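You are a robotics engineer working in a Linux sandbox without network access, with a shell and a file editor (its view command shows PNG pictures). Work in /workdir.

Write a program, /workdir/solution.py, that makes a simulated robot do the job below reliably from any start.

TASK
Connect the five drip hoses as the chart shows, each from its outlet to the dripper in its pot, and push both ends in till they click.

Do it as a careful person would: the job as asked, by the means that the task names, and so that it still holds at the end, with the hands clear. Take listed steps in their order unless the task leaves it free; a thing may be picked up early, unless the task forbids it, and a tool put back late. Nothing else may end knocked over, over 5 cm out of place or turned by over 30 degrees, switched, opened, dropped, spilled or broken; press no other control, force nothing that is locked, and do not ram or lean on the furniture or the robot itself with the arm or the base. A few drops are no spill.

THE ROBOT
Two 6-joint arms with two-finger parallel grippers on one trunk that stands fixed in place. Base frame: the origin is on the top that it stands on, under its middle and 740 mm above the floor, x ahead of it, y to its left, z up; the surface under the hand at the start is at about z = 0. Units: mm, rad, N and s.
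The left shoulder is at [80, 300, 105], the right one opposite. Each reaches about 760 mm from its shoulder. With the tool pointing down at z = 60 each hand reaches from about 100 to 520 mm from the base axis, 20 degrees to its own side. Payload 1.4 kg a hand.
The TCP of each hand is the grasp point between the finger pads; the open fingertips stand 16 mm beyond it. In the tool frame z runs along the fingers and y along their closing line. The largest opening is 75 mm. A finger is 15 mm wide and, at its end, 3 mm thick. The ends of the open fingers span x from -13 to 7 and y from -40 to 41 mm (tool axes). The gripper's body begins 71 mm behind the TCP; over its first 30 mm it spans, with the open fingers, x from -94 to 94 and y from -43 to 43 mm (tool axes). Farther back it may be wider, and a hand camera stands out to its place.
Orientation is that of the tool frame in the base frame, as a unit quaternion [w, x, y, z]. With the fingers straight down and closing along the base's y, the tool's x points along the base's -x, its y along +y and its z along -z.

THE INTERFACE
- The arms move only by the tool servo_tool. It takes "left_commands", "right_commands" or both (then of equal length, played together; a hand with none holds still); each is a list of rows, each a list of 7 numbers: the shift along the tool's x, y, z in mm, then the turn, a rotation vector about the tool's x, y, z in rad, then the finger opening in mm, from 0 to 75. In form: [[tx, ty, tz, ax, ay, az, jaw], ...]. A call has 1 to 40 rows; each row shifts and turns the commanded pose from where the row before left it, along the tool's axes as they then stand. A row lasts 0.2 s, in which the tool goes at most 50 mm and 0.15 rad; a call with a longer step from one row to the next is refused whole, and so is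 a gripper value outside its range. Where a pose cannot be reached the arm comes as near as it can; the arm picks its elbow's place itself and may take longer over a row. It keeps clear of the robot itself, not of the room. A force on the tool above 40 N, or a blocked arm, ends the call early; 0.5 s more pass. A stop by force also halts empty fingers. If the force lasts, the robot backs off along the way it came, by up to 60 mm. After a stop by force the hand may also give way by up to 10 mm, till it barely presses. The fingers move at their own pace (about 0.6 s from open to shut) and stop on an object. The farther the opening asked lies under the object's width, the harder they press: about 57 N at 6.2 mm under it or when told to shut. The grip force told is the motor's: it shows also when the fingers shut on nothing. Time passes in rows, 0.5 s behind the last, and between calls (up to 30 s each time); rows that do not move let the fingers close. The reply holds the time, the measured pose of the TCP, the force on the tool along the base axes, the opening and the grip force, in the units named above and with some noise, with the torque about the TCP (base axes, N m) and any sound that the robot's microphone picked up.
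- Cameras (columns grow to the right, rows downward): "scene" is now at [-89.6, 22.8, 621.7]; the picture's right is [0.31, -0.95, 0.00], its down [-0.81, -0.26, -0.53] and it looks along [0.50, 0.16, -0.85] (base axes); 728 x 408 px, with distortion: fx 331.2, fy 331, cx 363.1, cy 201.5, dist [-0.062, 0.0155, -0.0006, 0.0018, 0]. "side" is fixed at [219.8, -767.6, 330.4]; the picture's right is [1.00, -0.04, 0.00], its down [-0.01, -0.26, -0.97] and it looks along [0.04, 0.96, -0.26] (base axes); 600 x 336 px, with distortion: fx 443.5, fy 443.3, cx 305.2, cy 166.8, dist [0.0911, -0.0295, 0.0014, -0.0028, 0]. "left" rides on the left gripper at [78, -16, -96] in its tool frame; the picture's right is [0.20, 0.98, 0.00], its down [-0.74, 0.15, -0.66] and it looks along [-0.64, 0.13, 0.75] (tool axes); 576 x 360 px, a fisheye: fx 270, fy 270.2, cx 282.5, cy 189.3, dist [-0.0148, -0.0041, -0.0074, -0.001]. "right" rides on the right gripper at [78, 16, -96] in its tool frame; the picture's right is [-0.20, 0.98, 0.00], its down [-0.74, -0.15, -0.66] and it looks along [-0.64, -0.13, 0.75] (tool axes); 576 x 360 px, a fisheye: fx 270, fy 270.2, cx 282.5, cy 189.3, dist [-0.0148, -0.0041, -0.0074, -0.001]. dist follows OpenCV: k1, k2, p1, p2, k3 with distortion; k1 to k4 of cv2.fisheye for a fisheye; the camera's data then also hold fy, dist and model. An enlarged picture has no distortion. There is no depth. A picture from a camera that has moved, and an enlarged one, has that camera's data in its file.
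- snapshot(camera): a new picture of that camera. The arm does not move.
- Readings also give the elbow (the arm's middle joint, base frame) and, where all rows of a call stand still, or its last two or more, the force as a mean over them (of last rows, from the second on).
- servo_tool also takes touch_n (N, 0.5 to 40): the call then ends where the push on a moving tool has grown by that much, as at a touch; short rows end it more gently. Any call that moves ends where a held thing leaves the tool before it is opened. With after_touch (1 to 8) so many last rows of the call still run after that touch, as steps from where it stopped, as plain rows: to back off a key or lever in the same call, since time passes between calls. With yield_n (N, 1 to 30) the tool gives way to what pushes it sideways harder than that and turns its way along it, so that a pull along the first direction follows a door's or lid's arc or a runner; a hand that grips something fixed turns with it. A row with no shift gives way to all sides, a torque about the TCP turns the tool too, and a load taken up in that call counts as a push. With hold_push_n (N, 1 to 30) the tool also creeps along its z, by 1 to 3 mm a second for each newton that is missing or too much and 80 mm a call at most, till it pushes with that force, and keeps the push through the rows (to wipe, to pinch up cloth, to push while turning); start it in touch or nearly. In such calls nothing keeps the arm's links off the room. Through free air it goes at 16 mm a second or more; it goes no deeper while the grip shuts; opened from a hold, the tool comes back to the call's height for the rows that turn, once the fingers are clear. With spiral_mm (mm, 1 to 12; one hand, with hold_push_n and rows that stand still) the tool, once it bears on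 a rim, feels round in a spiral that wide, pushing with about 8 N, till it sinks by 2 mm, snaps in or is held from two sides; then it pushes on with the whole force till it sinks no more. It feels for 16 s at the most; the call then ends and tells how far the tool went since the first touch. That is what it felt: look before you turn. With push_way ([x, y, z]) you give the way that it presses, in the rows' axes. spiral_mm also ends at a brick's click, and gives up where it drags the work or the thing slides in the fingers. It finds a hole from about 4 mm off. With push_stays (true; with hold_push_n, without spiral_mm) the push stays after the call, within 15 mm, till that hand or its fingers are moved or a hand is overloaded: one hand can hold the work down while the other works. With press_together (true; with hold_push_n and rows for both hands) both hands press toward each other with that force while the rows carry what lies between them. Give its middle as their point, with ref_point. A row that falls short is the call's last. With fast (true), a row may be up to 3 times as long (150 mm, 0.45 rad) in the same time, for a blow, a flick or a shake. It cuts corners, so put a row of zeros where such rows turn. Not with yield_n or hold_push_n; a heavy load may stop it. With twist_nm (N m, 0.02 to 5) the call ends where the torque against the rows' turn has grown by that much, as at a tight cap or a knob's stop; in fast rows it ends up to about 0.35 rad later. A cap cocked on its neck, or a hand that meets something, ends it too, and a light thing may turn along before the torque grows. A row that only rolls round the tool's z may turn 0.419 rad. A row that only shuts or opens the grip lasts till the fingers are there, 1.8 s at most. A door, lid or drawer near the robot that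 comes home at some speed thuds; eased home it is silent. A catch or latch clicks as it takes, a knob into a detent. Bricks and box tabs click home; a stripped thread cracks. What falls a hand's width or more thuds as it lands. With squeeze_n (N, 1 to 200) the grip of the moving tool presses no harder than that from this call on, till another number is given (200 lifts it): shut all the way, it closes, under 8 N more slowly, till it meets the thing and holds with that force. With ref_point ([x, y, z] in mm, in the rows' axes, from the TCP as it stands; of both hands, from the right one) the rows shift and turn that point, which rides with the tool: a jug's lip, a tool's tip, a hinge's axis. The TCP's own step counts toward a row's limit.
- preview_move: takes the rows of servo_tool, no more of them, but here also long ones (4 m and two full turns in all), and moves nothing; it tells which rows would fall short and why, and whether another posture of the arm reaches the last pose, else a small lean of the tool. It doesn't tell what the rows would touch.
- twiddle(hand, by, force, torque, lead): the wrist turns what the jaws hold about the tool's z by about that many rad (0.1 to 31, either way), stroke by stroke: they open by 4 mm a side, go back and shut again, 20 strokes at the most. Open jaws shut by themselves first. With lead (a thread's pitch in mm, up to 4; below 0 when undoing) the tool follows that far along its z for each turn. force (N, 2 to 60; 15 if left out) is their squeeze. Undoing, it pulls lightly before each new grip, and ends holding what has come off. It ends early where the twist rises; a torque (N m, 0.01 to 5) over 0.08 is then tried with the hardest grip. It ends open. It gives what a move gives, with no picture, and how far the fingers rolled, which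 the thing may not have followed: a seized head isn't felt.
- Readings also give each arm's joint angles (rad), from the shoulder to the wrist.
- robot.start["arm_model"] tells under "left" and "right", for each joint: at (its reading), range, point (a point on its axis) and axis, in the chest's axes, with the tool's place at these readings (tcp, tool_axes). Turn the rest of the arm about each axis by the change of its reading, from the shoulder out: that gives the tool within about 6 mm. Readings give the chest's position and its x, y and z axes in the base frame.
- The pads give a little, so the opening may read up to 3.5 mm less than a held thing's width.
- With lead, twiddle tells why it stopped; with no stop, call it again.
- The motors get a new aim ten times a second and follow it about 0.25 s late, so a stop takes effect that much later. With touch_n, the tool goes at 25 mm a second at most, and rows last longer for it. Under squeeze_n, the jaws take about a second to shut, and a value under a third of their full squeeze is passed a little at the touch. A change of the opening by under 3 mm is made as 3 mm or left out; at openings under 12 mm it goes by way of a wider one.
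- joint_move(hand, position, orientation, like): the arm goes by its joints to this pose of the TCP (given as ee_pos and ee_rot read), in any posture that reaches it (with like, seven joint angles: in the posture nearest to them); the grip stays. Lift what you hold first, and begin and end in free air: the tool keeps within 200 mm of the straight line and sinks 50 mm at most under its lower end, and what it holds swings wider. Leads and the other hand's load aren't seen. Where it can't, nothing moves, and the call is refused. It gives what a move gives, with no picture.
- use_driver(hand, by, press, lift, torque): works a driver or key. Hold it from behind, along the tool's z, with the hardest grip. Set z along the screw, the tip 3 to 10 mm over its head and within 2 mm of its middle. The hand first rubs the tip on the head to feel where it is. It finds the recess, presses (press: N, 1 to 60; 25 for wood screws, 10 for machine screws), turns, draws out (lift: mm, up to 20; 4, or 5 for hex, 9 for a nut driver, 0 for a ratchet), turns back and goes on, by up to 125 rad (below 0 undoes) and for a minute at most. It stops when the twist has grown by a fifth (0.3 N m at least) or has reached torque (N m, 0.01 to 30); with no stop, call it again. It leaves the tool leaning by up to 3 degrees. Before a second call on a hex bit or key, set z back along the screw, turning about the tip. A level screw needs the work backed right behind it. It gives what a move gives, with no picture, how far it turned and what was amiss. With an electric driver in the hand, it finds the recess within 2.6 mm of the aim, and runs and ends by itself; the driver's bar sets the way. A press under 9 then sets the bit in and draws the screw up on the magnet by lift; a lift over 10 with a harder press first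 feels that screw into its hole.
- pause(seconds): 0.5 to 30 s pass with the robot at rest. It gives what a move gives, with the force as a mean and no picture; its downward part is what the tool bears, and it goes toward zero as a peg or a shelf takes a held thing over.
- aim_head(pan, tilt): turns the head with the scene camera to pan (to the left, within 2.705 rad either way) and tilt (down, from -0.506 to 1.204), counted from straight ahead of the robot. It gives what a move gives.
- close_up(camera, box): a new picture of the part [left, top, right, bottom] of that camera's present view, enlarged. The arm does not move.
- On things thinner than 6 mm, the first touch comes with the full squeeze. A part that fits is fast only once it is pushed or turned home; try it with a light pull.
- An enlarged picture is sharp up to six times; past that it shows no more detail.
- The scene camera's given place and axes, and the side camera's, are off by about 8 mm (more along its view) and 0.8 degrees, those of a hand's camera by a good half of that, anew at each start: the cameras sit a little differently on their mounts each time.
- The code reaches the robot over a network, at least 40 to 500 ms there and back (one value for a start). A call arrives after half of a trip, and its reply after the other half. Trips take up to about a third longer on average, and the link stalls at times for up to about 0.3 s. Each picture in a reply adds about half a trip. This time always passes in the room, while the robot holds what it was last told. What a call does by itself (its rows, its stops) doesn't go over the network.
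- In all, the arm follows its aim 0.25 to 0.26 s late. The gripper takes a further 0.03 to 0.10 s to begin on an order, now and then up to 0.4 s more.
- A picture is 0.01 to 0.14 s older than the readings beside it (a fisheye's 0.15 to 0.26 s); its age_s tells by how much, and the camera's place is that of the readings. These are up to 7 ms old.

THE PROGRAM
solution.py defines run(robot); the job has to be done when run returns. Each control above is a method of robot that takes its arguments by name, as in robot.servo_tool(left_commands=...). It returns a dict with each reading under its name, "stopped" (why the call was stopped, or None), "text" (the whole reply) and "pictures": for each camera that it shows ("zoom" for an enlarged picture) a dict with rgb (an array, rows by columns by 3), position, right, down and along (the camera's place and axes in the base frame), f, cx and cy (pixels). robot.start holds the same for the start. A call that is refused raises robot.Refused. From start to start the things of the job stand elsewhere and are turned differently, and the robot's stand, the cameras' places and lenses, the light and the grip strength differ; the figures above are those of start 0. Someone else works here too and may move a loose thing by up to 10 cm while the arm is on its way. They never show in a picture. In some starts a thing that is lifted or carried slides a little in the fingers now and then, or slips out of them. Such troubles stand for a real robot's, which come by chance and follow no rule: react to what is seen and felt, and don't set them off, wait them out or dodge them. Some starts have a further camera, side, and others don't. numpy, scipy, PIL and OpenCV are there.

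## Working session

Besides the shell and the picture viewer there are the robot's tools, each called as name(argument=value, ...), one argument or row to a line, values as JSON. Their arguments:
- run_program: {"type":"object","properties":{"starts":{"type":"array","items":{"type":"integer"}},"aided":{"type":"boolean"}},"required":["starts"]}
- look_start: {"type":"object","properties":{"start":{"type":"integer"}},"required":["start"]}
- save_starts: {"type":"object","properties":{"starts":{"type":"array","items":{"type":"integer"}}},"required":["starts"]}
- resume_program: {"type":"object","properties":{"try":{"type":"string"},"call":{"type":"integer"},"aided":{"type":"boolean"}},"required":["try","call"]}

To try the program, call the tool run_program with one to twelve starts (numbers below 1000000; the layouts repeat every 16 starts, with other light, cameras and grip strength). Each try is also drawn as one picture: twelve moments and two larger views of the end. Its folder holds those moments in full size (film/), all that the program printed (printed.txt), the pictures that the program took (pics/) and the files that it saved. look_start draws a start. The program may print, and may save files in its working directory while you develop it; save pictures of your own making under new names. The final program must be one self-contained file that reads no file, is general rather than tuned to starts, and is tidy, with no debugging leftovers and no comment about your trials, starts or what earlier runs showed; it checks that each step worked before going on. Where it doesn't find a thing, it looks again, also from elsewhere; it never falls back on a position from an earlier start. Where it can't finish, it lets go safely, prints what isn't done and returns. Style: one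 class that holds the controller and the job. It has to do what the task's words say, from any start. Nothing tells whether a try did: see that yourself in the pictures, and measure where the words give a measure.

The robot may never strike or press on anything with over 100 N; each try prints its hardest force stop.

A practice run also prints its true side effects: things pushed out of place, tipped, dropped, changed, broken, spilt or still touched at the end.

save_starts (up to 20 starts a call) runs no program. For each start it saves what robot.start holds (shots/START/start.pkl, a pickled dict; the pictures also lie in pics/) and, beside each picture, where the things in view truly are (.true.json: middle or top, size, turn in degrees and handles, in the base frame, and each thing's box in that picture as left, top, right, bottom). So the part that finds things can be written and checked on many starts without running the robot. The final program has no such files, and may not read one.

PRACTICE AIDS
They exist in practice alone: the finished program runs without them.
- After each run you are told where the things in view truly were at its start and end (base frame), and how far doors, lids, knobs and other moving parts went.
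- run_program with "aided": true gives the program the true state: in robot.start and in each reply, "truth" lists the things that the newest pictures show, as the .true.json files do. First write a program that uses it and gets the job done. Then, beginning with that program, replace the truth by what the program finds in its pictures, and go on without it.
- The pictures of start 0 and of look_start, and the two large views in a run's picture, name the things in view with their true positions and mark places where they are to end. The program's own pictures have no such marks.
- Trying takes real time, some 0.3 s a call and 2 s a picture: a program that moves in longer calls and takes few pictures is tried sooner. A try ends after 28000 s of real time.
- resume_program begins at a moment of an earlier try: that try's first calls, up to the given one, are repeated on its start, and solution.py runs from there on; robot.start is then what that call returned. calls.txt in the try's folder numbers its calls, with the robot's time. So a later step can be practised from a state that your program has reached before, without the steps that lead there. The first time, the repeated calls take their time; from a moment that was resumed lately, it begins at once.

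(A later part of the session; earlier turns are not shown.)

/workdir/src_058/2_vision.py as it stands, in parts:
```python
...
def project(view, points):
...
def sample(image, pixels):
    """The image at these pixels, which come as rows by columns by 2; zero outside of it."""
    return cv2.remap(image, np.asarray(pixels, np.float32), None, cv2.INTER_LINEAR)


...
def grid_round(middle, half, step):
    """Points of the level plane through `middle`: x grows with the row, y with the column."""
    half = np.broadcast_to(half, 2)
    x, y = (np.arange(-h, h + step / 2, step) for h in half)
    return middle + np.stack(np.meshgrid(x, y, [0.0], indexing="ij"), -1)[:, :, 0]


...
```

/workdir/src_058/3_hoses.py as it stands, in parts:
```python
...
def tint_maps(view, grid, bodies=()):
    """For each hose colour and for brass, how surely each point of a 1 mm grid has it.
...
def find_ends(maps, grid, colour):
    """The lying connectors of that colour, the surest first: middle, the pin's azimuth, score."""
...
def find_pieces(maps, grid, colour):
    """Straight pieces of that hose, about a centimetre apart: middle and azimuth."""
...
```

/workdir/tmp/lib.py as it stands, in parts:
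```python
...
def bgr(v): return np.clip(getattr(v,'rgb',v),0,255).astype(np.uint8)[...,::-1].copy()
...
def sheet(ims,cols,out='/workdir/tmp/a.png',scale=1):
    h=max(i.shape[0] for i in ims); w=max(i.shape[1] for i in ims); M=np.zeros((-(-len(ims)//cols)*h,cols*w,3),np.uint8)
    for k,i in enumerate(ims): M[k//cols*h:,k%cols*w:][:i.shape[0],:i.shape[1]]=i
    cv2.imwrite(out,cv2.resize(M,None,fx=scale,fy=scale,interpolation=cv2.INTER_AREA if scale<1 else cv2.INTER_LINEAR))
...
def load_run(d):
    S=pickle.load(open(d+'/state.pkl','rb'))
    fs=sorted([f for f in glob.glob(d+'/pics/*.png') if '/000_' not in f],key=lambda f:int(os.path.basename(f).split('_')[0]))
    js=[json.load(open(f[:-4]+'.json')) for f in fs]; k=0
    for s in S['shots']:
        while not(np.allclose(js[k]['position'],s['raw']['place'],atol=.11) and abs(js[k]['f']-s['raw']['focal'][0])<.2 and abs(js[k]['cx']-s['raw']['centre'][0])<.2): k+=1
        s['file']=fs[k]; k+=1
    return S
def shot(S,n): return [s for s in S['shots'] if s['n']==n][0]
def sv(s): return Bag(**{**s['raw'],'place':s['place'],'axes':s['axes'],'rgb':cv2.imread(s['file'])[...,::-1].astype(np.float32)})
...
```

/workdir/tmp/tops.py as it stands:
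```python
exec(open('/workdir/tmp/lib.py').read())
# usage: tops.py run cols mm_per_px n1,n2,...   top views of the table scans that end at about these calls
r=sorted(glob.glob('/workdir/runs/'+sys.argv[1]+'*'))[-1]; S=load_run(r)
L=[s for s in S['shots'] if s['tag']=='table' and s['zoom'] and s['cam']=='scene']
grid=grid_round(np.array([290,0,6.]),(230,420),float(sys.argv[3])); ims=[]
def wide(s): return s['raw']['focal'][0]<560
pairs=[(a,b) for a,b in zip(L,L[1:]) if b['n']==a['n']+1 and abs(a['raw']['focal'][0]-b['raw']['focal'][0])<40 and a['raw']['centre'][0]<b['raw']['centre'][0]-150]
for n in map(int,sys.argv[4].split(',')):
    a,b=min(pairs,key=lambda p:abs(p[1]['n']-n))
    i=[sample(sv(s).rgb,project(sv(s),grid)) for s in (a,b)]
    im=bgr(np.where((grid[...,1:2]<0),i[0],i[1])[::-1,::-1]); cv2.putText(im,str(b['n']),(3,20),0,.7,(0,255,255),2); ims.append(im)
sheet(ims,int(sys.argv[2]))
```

run_program(
  starts=[319,320,316],
)

```text
start 319: the program ran to its end; ended at 931 s after 626 calls; force stops 0; side effects: none; picture: runs/061_start319/film.png
truly, at the start (base frame, mm): green drip hose middle [311.0, 114.0, 3.0]; green hose connector middle [338.0, 339.0, 6.0], turned 173.0 degrees; green hose connector middle [285.0, -111.0, 6.0], turned 173.0 degrees; black drip hose middle [360.0, 6.0, 3.0]; black hose connector middle [346.0, 233.0, 6.0], turned -177.0 degrees; black hose connector middle [375.0, -220.0, 6.0], turned -180.0 degrees; white drip hose middle [168.0, 33.0, 3.0]; white hose connector middle [208.0, 257.0, 6.0], turned 169.0 degrees; white hose connector middle [128.0, -190.0, 6.0], turned 169.0 degrees; brown drip hose middle [374.0, 63.0, 3.0]; brown hose connector middle [388.0, 289.0, 6.0], turned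 178.0 degrees; brown hose connector middle [363.0, -163.0, 6.0], turned -101.0 degrees; grey drip hose middle [268.0, 100.0, 3.0]; grey hose connector middle [286.0, 326.0, 6.0], turned 175.0 degrees; grey hose connector middle [249.0, -125.0, 6.0], turned 175.0 degrees; purple orchid pot middle [460.0, -236.0, 74.0], turned -103.0 degrees
truly, at the end (base frame, mm): green drip hose middle [509.0, 40.0, 118.0]; green hose connector middle [418.0, 135.0, 53.0], turned -9.0 degrees; green hose connector middle [497.0, 31.0, 107.0], turned 170.0 degrees; black drip hose middle [508.0, 210.0, 105.0]; black hose connector middle [417.0, 85.0, 54.0], turned -9.0 degrees; black hose connector middle [497.0, 285.0, 107.0], turned 169.0 degrees; white drip hose middle [490.0, -91.0, 108.0]; white hose connector middle [417.0, 35.0, 53.0], turned 11.0 degrees; white hose connector middle [442.0, -232.0, 107.0], turned -169.0 degrees; brown drip hose middle [510.0, 49.0, 159.0]; brown hose connector middle [498.0, 167.0, 107.0], turned -11.0 degrees; brown hose connector middle [416.0, -15.0, 53.0], turned 146.0 degrees; grey drip hose middle [492.0, -122.0, 116.0]; grey hose connector middle [415.0, -65.0, 54.0], turned -10.0 degrees; grey hose connector middle [494.0, -99.0, 107.0], turned -170.0 degrees

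start 320: the program ran to its end; ended at 1108 s after 672 calls; force stops 0; side effects: none; picture: runs/061_start320/film.png
truly, at the start (base frame, mm): green drip hose middle [222.0, 130.0, 3.0]; green hose connector middle [216.0, 356.0, 6.0], turned -179.0 degrees; green hose connector middle [226.0, -96.0, 6.0], turned -172.0 degrees; black drip hose middle [290.0, 157.0, 3.0]; black hose connector middle [266.0, 382.0, 6.0], turned -175.0 degrees; black hose connector middle [313.0, -69.0, 6.0], turned -175.0 degrees; white drip hose middle [122.0, 111.0, 3.0]; white hose connector middle [154.0, 335.0, 6.0], turned 171.0 degrees; white hose connector middle [90.0, -114.0, 6.0], turned 172.0 degrees; brown drip hose middle [288.0, 37.0, 3.0]; brown hose connector middle [268.0, 263.0, 6.0], turned -175.0 degrees; brown hose connector middle [308.0, -188.0, 6.0], turned -175.0 degrees; grey drip hose middle [196.0, 32.0, 3.0]; grey hose connector middle [122.0, 246.0, 6.0], turned -89.0 degrees; grey hose connector middle [262.0, -184.0, 6.0], turned -164.0 degrees; red orchid pot middle [406.0, 342.0, 74.0], turned -89.0 degrees
truly, at the end (base frame, mm): green drip hose middle [469.0, 87.0, 121.0]; green hose connector middle [381.0, 179.0, 53.0], turned -9.0 degrees; green hose connector middle [455.0, 85.0, 107.0], turned 169.0 degrees; black drip hose middle [405.0, 282.0, 107.0]; black hose connector middle [379.0, 130.0, 53.0], turned -10.0 degrees; black hose connector middle [386.0, 342.0, 107.0], turned 170.0 degrees; white drip hose middle [429.0, -48.0, 166.0]; white hose connector middle [377.0, 80.0, 53.0], turned -11.0 degrees; white hose connector middle [394.0, -174.0, 107.0], turned -169.0 degrees; brown drip hose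 middle [437.0, 113.0, 77.0]; brown hose connector middle [446.0, 200.0, 107.0], turned -10.0 degrees; brown hose connector middle [374.0, 30.0, 53.0], turned -170.0 degrees; grey drip hose middle [443.0, 29.0, 148.0]; grey hose connector middle [444.0, -52.0, 107.0], turned 101.0 degrees; grey hose connector middle [372.0, -20.0, 53.0], turned -169.0 degrees; red orchid pot middle [406.0, 342.0, 74.0], turned -90.0 degrees
The green hose: something lies against it.
The brown hose: it slipped out of the left hand.
The grey hose: it is not where it was seen.
The grey hose: it is not where it was seen.

start 316: the program ran to its end; ended at 952 s after 611 calls; force stops 0; side effects: none; picture: runs/061_start316/film.png
truly, at the start (base frame, mm): green drip hose middle [231.0, 28.0, 3.0]; green hose connector middle [178.0, 240.0, 6.0], turned -141.0 degrees; green hose connector middle [230.0, -197.0, 6.0], turned 176.0 degrees; black drip hose middle [317.0, 57.0, 3.0]; black hose connector middle [302.0, 283.0, 6.0], turned -177.0 degrees; black hose connector middle [332.0, -169.0, 6.0], turned -177.0 degrees; white drip hose middle [174.0, -31.0, 3.0]; white hose connector middle [174.0, 195.0, 6.0], turned -177.0 degrees; white hose connector middle [176.0, -258.0, 6.0], turned 179.0 degrees; brown drip hose middle [264.0, 96.0, 3.0]; brown hose connector middle [248.0, 322.0, 6.0], turned -178.0 degrees; brown hose connector middle [280.0, -130.0, 6.0], turned -179.0 degrees; grey drip hose middle [171.0, 152.0, 3.0]; grey hose connector middle [203.0, -72.0, 6.0], turned -174.0 degrees; yellow orchid pot middle [478.0, 192.0, 74.0], turned -87.0 degrees; red orchid pot middle [391.0, 324.0, 74.0], turned -110.0 degrees
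truly, at the end (base frame, mm): green drip hose middle [403.0, 63.0, 88.0]; green hose connector middle [372.0, 173.0, 53.0], turned -10.0 degrees; green hose connector middle [446.0, 66.0, 108.0], turned 166.0 degrees; black drip hose middle [400.0, 266.0, 113.0]; black hose connector middle [371.0, 331.0, 107.0], turned -10.0 degrees; black hose connector middle [373.0, 123.0, 53.0], turned -170.0 degrees; white drip hose middle [461.0, -38.0, 155.0]; white hose connector middle [374.0, 73.0, 53.0], turned -10.0 degrees; white hose connector middle [446.0, -170.0, 107.0], turned -170.0 degrees; brown drip hose middle [482.0, 115.0, 127.0]; brown hose connector middle [458.0, 192.0, 107.0], turned -9.0 degrees; brown hose connector middle [375.0, 23.0, 53.0], turned -170.0 degrees; grey drip hose middle [439.0, -106.0, 140.0]; grey hose connector middle [442.0, -48.0, 107.0], turned 0.0 degrees; grey hose connector middle [376.0, -27.0, 53.0], turned -170.0 degrees; red orchid pot middle [391.0, 324.0, 74.0], turned -110.0 degrees
The black hose: it did not click into the red pot.
Backing away: the left arm stopped: out of reach.
```

```bash
cd /workdir; tmp/sum.sh 061 | grep -v MOVE | cut -c1-200
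```

```text
## 061_start316
[62] brown R o4 [ 288 -129] 10 | w-3.9 T 16: SNAP 28:
[100] brown L yellow [255 324] -10 | w-4.5 T 16: SNAP 28:
[135] green L o1 [186 240] -10 | w-3.2 T 16: 28: 30: 30: SNAP 32:
[199] green L blue [113 81] -10 | w-4.4 T 16: 28: 30: 30: 32: 33: 34: SNAP 35:
[266] black R o2 [ 341 -174] 10 | w-5. T 16: SNAP 28:
[328] black L red [109 168] -10 | w-4.5 T 16: 28: 30: [357] !! short left hand out of reach, approached as far as the arm can: row 4 (row 4: the arm would meet the robot' 30: [358] !! short left hand 
[384] black L red None -30 | T 16: SNAP 28:
[449] white L o3 [285 148] -10 | w-4.5 T 16: SNAP 28:
[483] white R purple [ 203 -217] 10 | w-5.4 T 16: SNAP 28:
[521] grey R o5 [ 189 -144] 10 | w-3.2 T 16: 28: SNAP 30:
[561] grey L orange [176 261] 0 | w-4.2 T 16: 28: 30: 30: 32: SNAP 33: 
end 608 949 ring 0.32
## 061_start319
[62] green L o1 [340 336] -10 | w-0.3 w-3.5 T 16: SNAP 28:
[129] green L blue [203 -50] -10 | w-2.6 T 16: 28: SNAP 30:
[167] white R purple [ 130 -192] 10 | w-5. T 16: SNAP 28:
[255] white R o3 [ 153 -154] 10 | w-4. T 16: SNAP 28:
[294] grey L o5 [289 321] -10 | w-3.1 T 16: SNAP 28:
[352] grey R orange [ 138 -127] 10 | w-4.8 T 16: SNAP 28:
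[413] brown R o4 [ 317 -126] 10 | w-4.1 T 16: SNAP 28:
[476] brown L yellow [194 193] -10 | w-3. T 16: SNAP 28:
[512] black L o2 [348 229] -10 | w-2.9 T 16: SNAP 28:
[572] black L red [185 -80] -10 | w-4.8 T 16: SNAP 28: 
end 625 929 ring 0.32
## 061_start320
[60] green L o1 [214 357] -10 | w-4.2 T 16: 28: 30: 30: 32: SNAP 33:
[107] green R blue [218 -91] 10 | [109] FAIL The green hose something lies against it
[140] green L blue [142 5] -10 | w-4.4 T 16: SNAP 28:
[173] brown R o4 [ 300 -190] 10 | w-2.6 T 16: 28: 30: 30: SNAP 32:
[236] brown L yellow [236 261] -10 | w-3.3 T 16: 28: 30: 30: 32: SNAP 33:
[276] black L o2 [265 381] -10 | w-3.9 T 16: SNAP 28:
[334] black L red [139 -23] -10 | w-4.4 T 16: 28: SNAP 30:
[435] grey R o5 [ 298 -231] 10 | w-4.2 T 16: SNAP 28:
[497] grey R orange [ 236 -141] 10 | w-3. T 16: SNAP 28:
[586] white L o3 [178 217] -10 | w-4.5 T 16: SNAP 28:
[626] white R purple [ 84 -115] 10 | w-4.1 T 16: 28: 30: 30: 32: SNAP 33: 
end 671 1105 ring 0.29
```

```bash
cd /workdir && grep -B5 'slipped\|not where' runs/061_start320/log.txt | cut -c1-150; grep '== .*MOVE' runs/061_start320/log.txt | cut -c1-110; python3 tmp/tops.py 061_start320 2 1.1 60,107,369,390
```

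```text
[218 369] seen [ 1.  -0.3  0. ] 5.0 0.97 clutter 2.0
[224 376] down off [-2.6  2.1 -4.8] w 15.0 F [-2.7, 0.4, 4.8]
[225 376] !! servo_tool stopped in row 5 (left hand): the held thing left the tool; the commanded pose is now the measured one None
[226 378] !! servo_tool stopped in row 1 (left hand): the held thing left the tool; the commanded pose is now the measured one None
[227 381] shut 16.3 off [-3.6  2.3 -4.4] w 2.8 F [1.0, 0.6, 0.1]
[228 383] FAIL The brown hose it slipped out of the left hand
--
[394 650] black 0 []
[394 650] white 0 [(85, -114, -98, 0.98, 0)]
[394 650] brown 0 []
[394 650] grey 0 [(134, 129, 105, 1.0, 45), (260, -204, -133, 0.99, 0)]
[394 650] == grey right MOVE [134.7 129.1   6. ] 12.0 [170.  174.5   6. ] 103
[396 659] FAIL The grey hose it is not where it was seen
--
[426 705] black 0 []
[426 705] white 13 [(85, -114, -98, 0.98, 0)]
[426 705] brown 0 []
[426 705] grey 0 [(132, 130, 117, 0.95, 46), (298, -231, -72, 0.88, 0)]
[426 705] == grey left MOVE [105.   29.5   6. ] 5.0 [175.  129.5   6. ] -119
[428 713] FAIL The grey hose it is not where it was seen
[116 199] == green right MOVE [218.7 -91.3   6. ] 12.0 [140.    9.5   6. ] -145
[216 361] == brown left MOVE [245.9 219.    6. ] 5.0 [145.  129.5   6. ] 59
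[311 521] == black right MOVE [304.  -49.2   6. ] 12.0 [140.  -20.5   6. ] -148
[370 615] == grey left MOVE [151.9 146.2   6. ] 5.0 [160.   24.5   6. ] 100
[394 650] == grey right MOVE [134.7 129.1   6. ] 12.0 [170.  174.5   6. ] 103
[403 669] == grey right MOVE [ 260.2 -204.7    6. ] 12.0 [ 305.  -230.5    6. ] -65
[426 705] == grey left MOVE [105.   29.5   6. ] 5.0 [175.  129.5   6. ] -119
[471 780] == grey right MOVE [110.7  69.5   6. ] 5.0 [ 220.  -110.5    6. ] 130
[559 938] == white left MOVE [128.6 169.3   6. ] 5.0 [235.   54.5   6. ] 107
```

View /workdir/tmp/a.png

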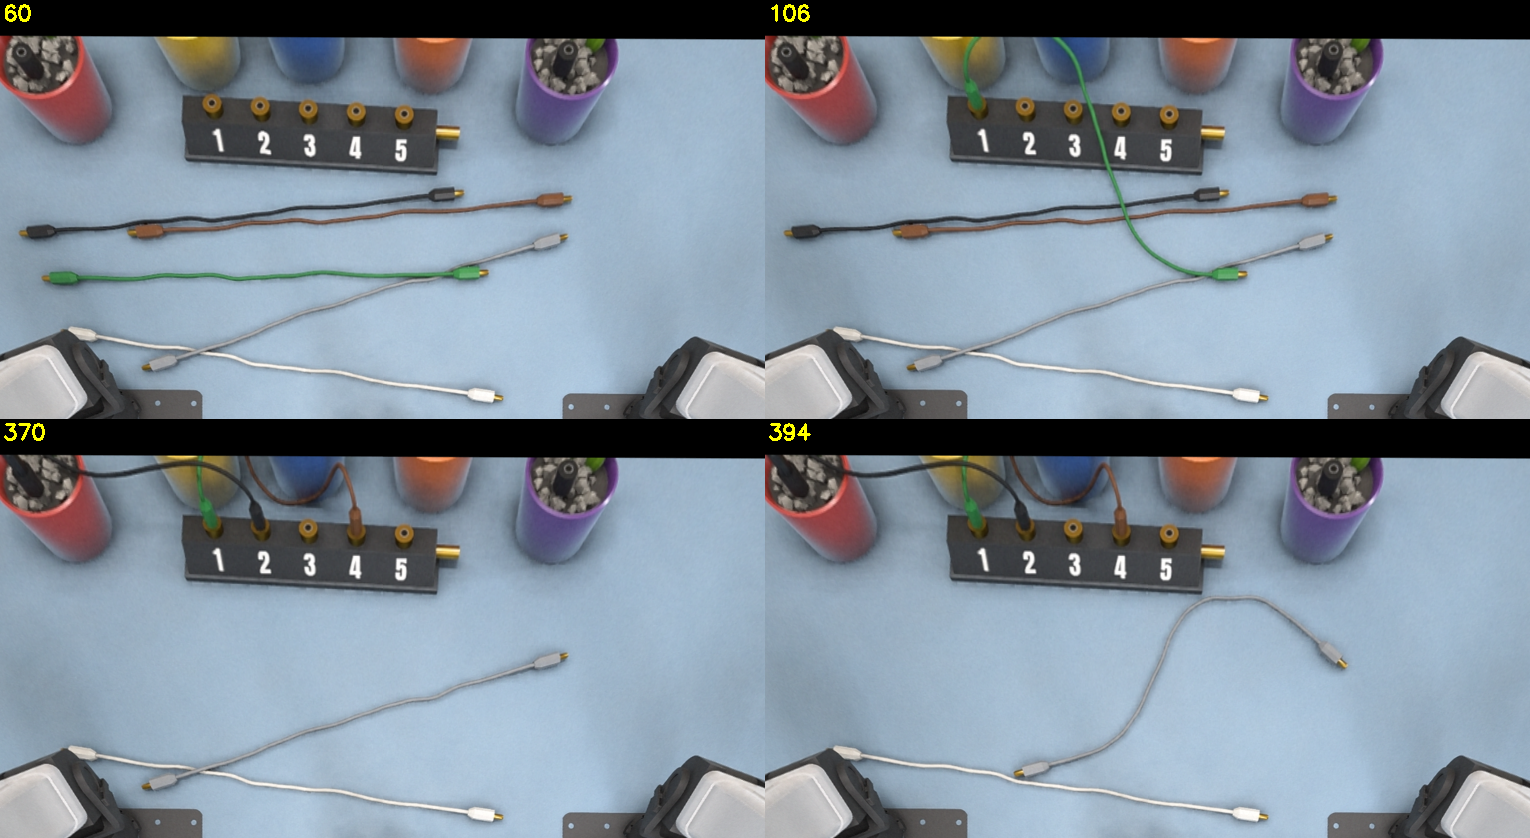

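```bash
cd /workdir && cat > tmp/t25.py <<'E'
exec(open('/workdir/tmp/lib.py').read())
S=load_run('/workdir/runs/061_start320'); ims=[]
for n,mid in ((396,(134.7,129.1,6)),(428,(105,29.5,6))):
    v=sv(shot(S,n)); grid=grid_round(np.array(mid),60,1.0); maps=tint_maps(v,grid)
    print([(e.middle,e.score) for e in find_ends(maps,grid,'grey')],[(round(p.score,2)) for p in find_pieces(maps,grid,'grey')])
    up=lambda im: cv2.resize(im[::-1,::-1],(360,360),interpolation=cv2.INTER_NEAREST)
    ims+=[cv2.resize(bgr(v)[::-1,::-1],(576,360))[:,108:468],up(bgr(sample(v.rgb,project(v,grid)))),up(bgr(255*np.dstack([maps['grey'],maps['white'],maps['brass']])))]
sheet(ims,3)
E
python3 tmp/t25.py
```

```text
[] [np.float32(0.58), np.float32(0.63), np.float32(0.63), np.float32(0.65), np.float32(0.53), np.float32(0.56), np.float32(0.55), np.float32(0.65), np.float32(0.98), np.float32(0.82), np.float32(0.67), np.float32(0.59), np.float32(0.5), np.float32(0.52), np.float32(0.55), np.float32(0.57), np.float32(0.82), np.float32(1.0), np.float32(1.0), np.float32(0.95), np.float32(0.76), np.float32(0.68)]
[] [np.float32(0.52), np.float32(0.5), np.float32(0.53), np.float32(0.54), np.float32(0.57), np.float32(0.69), np.float32(0.69), np.float32(0.59), np.float32(0.52)]
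```

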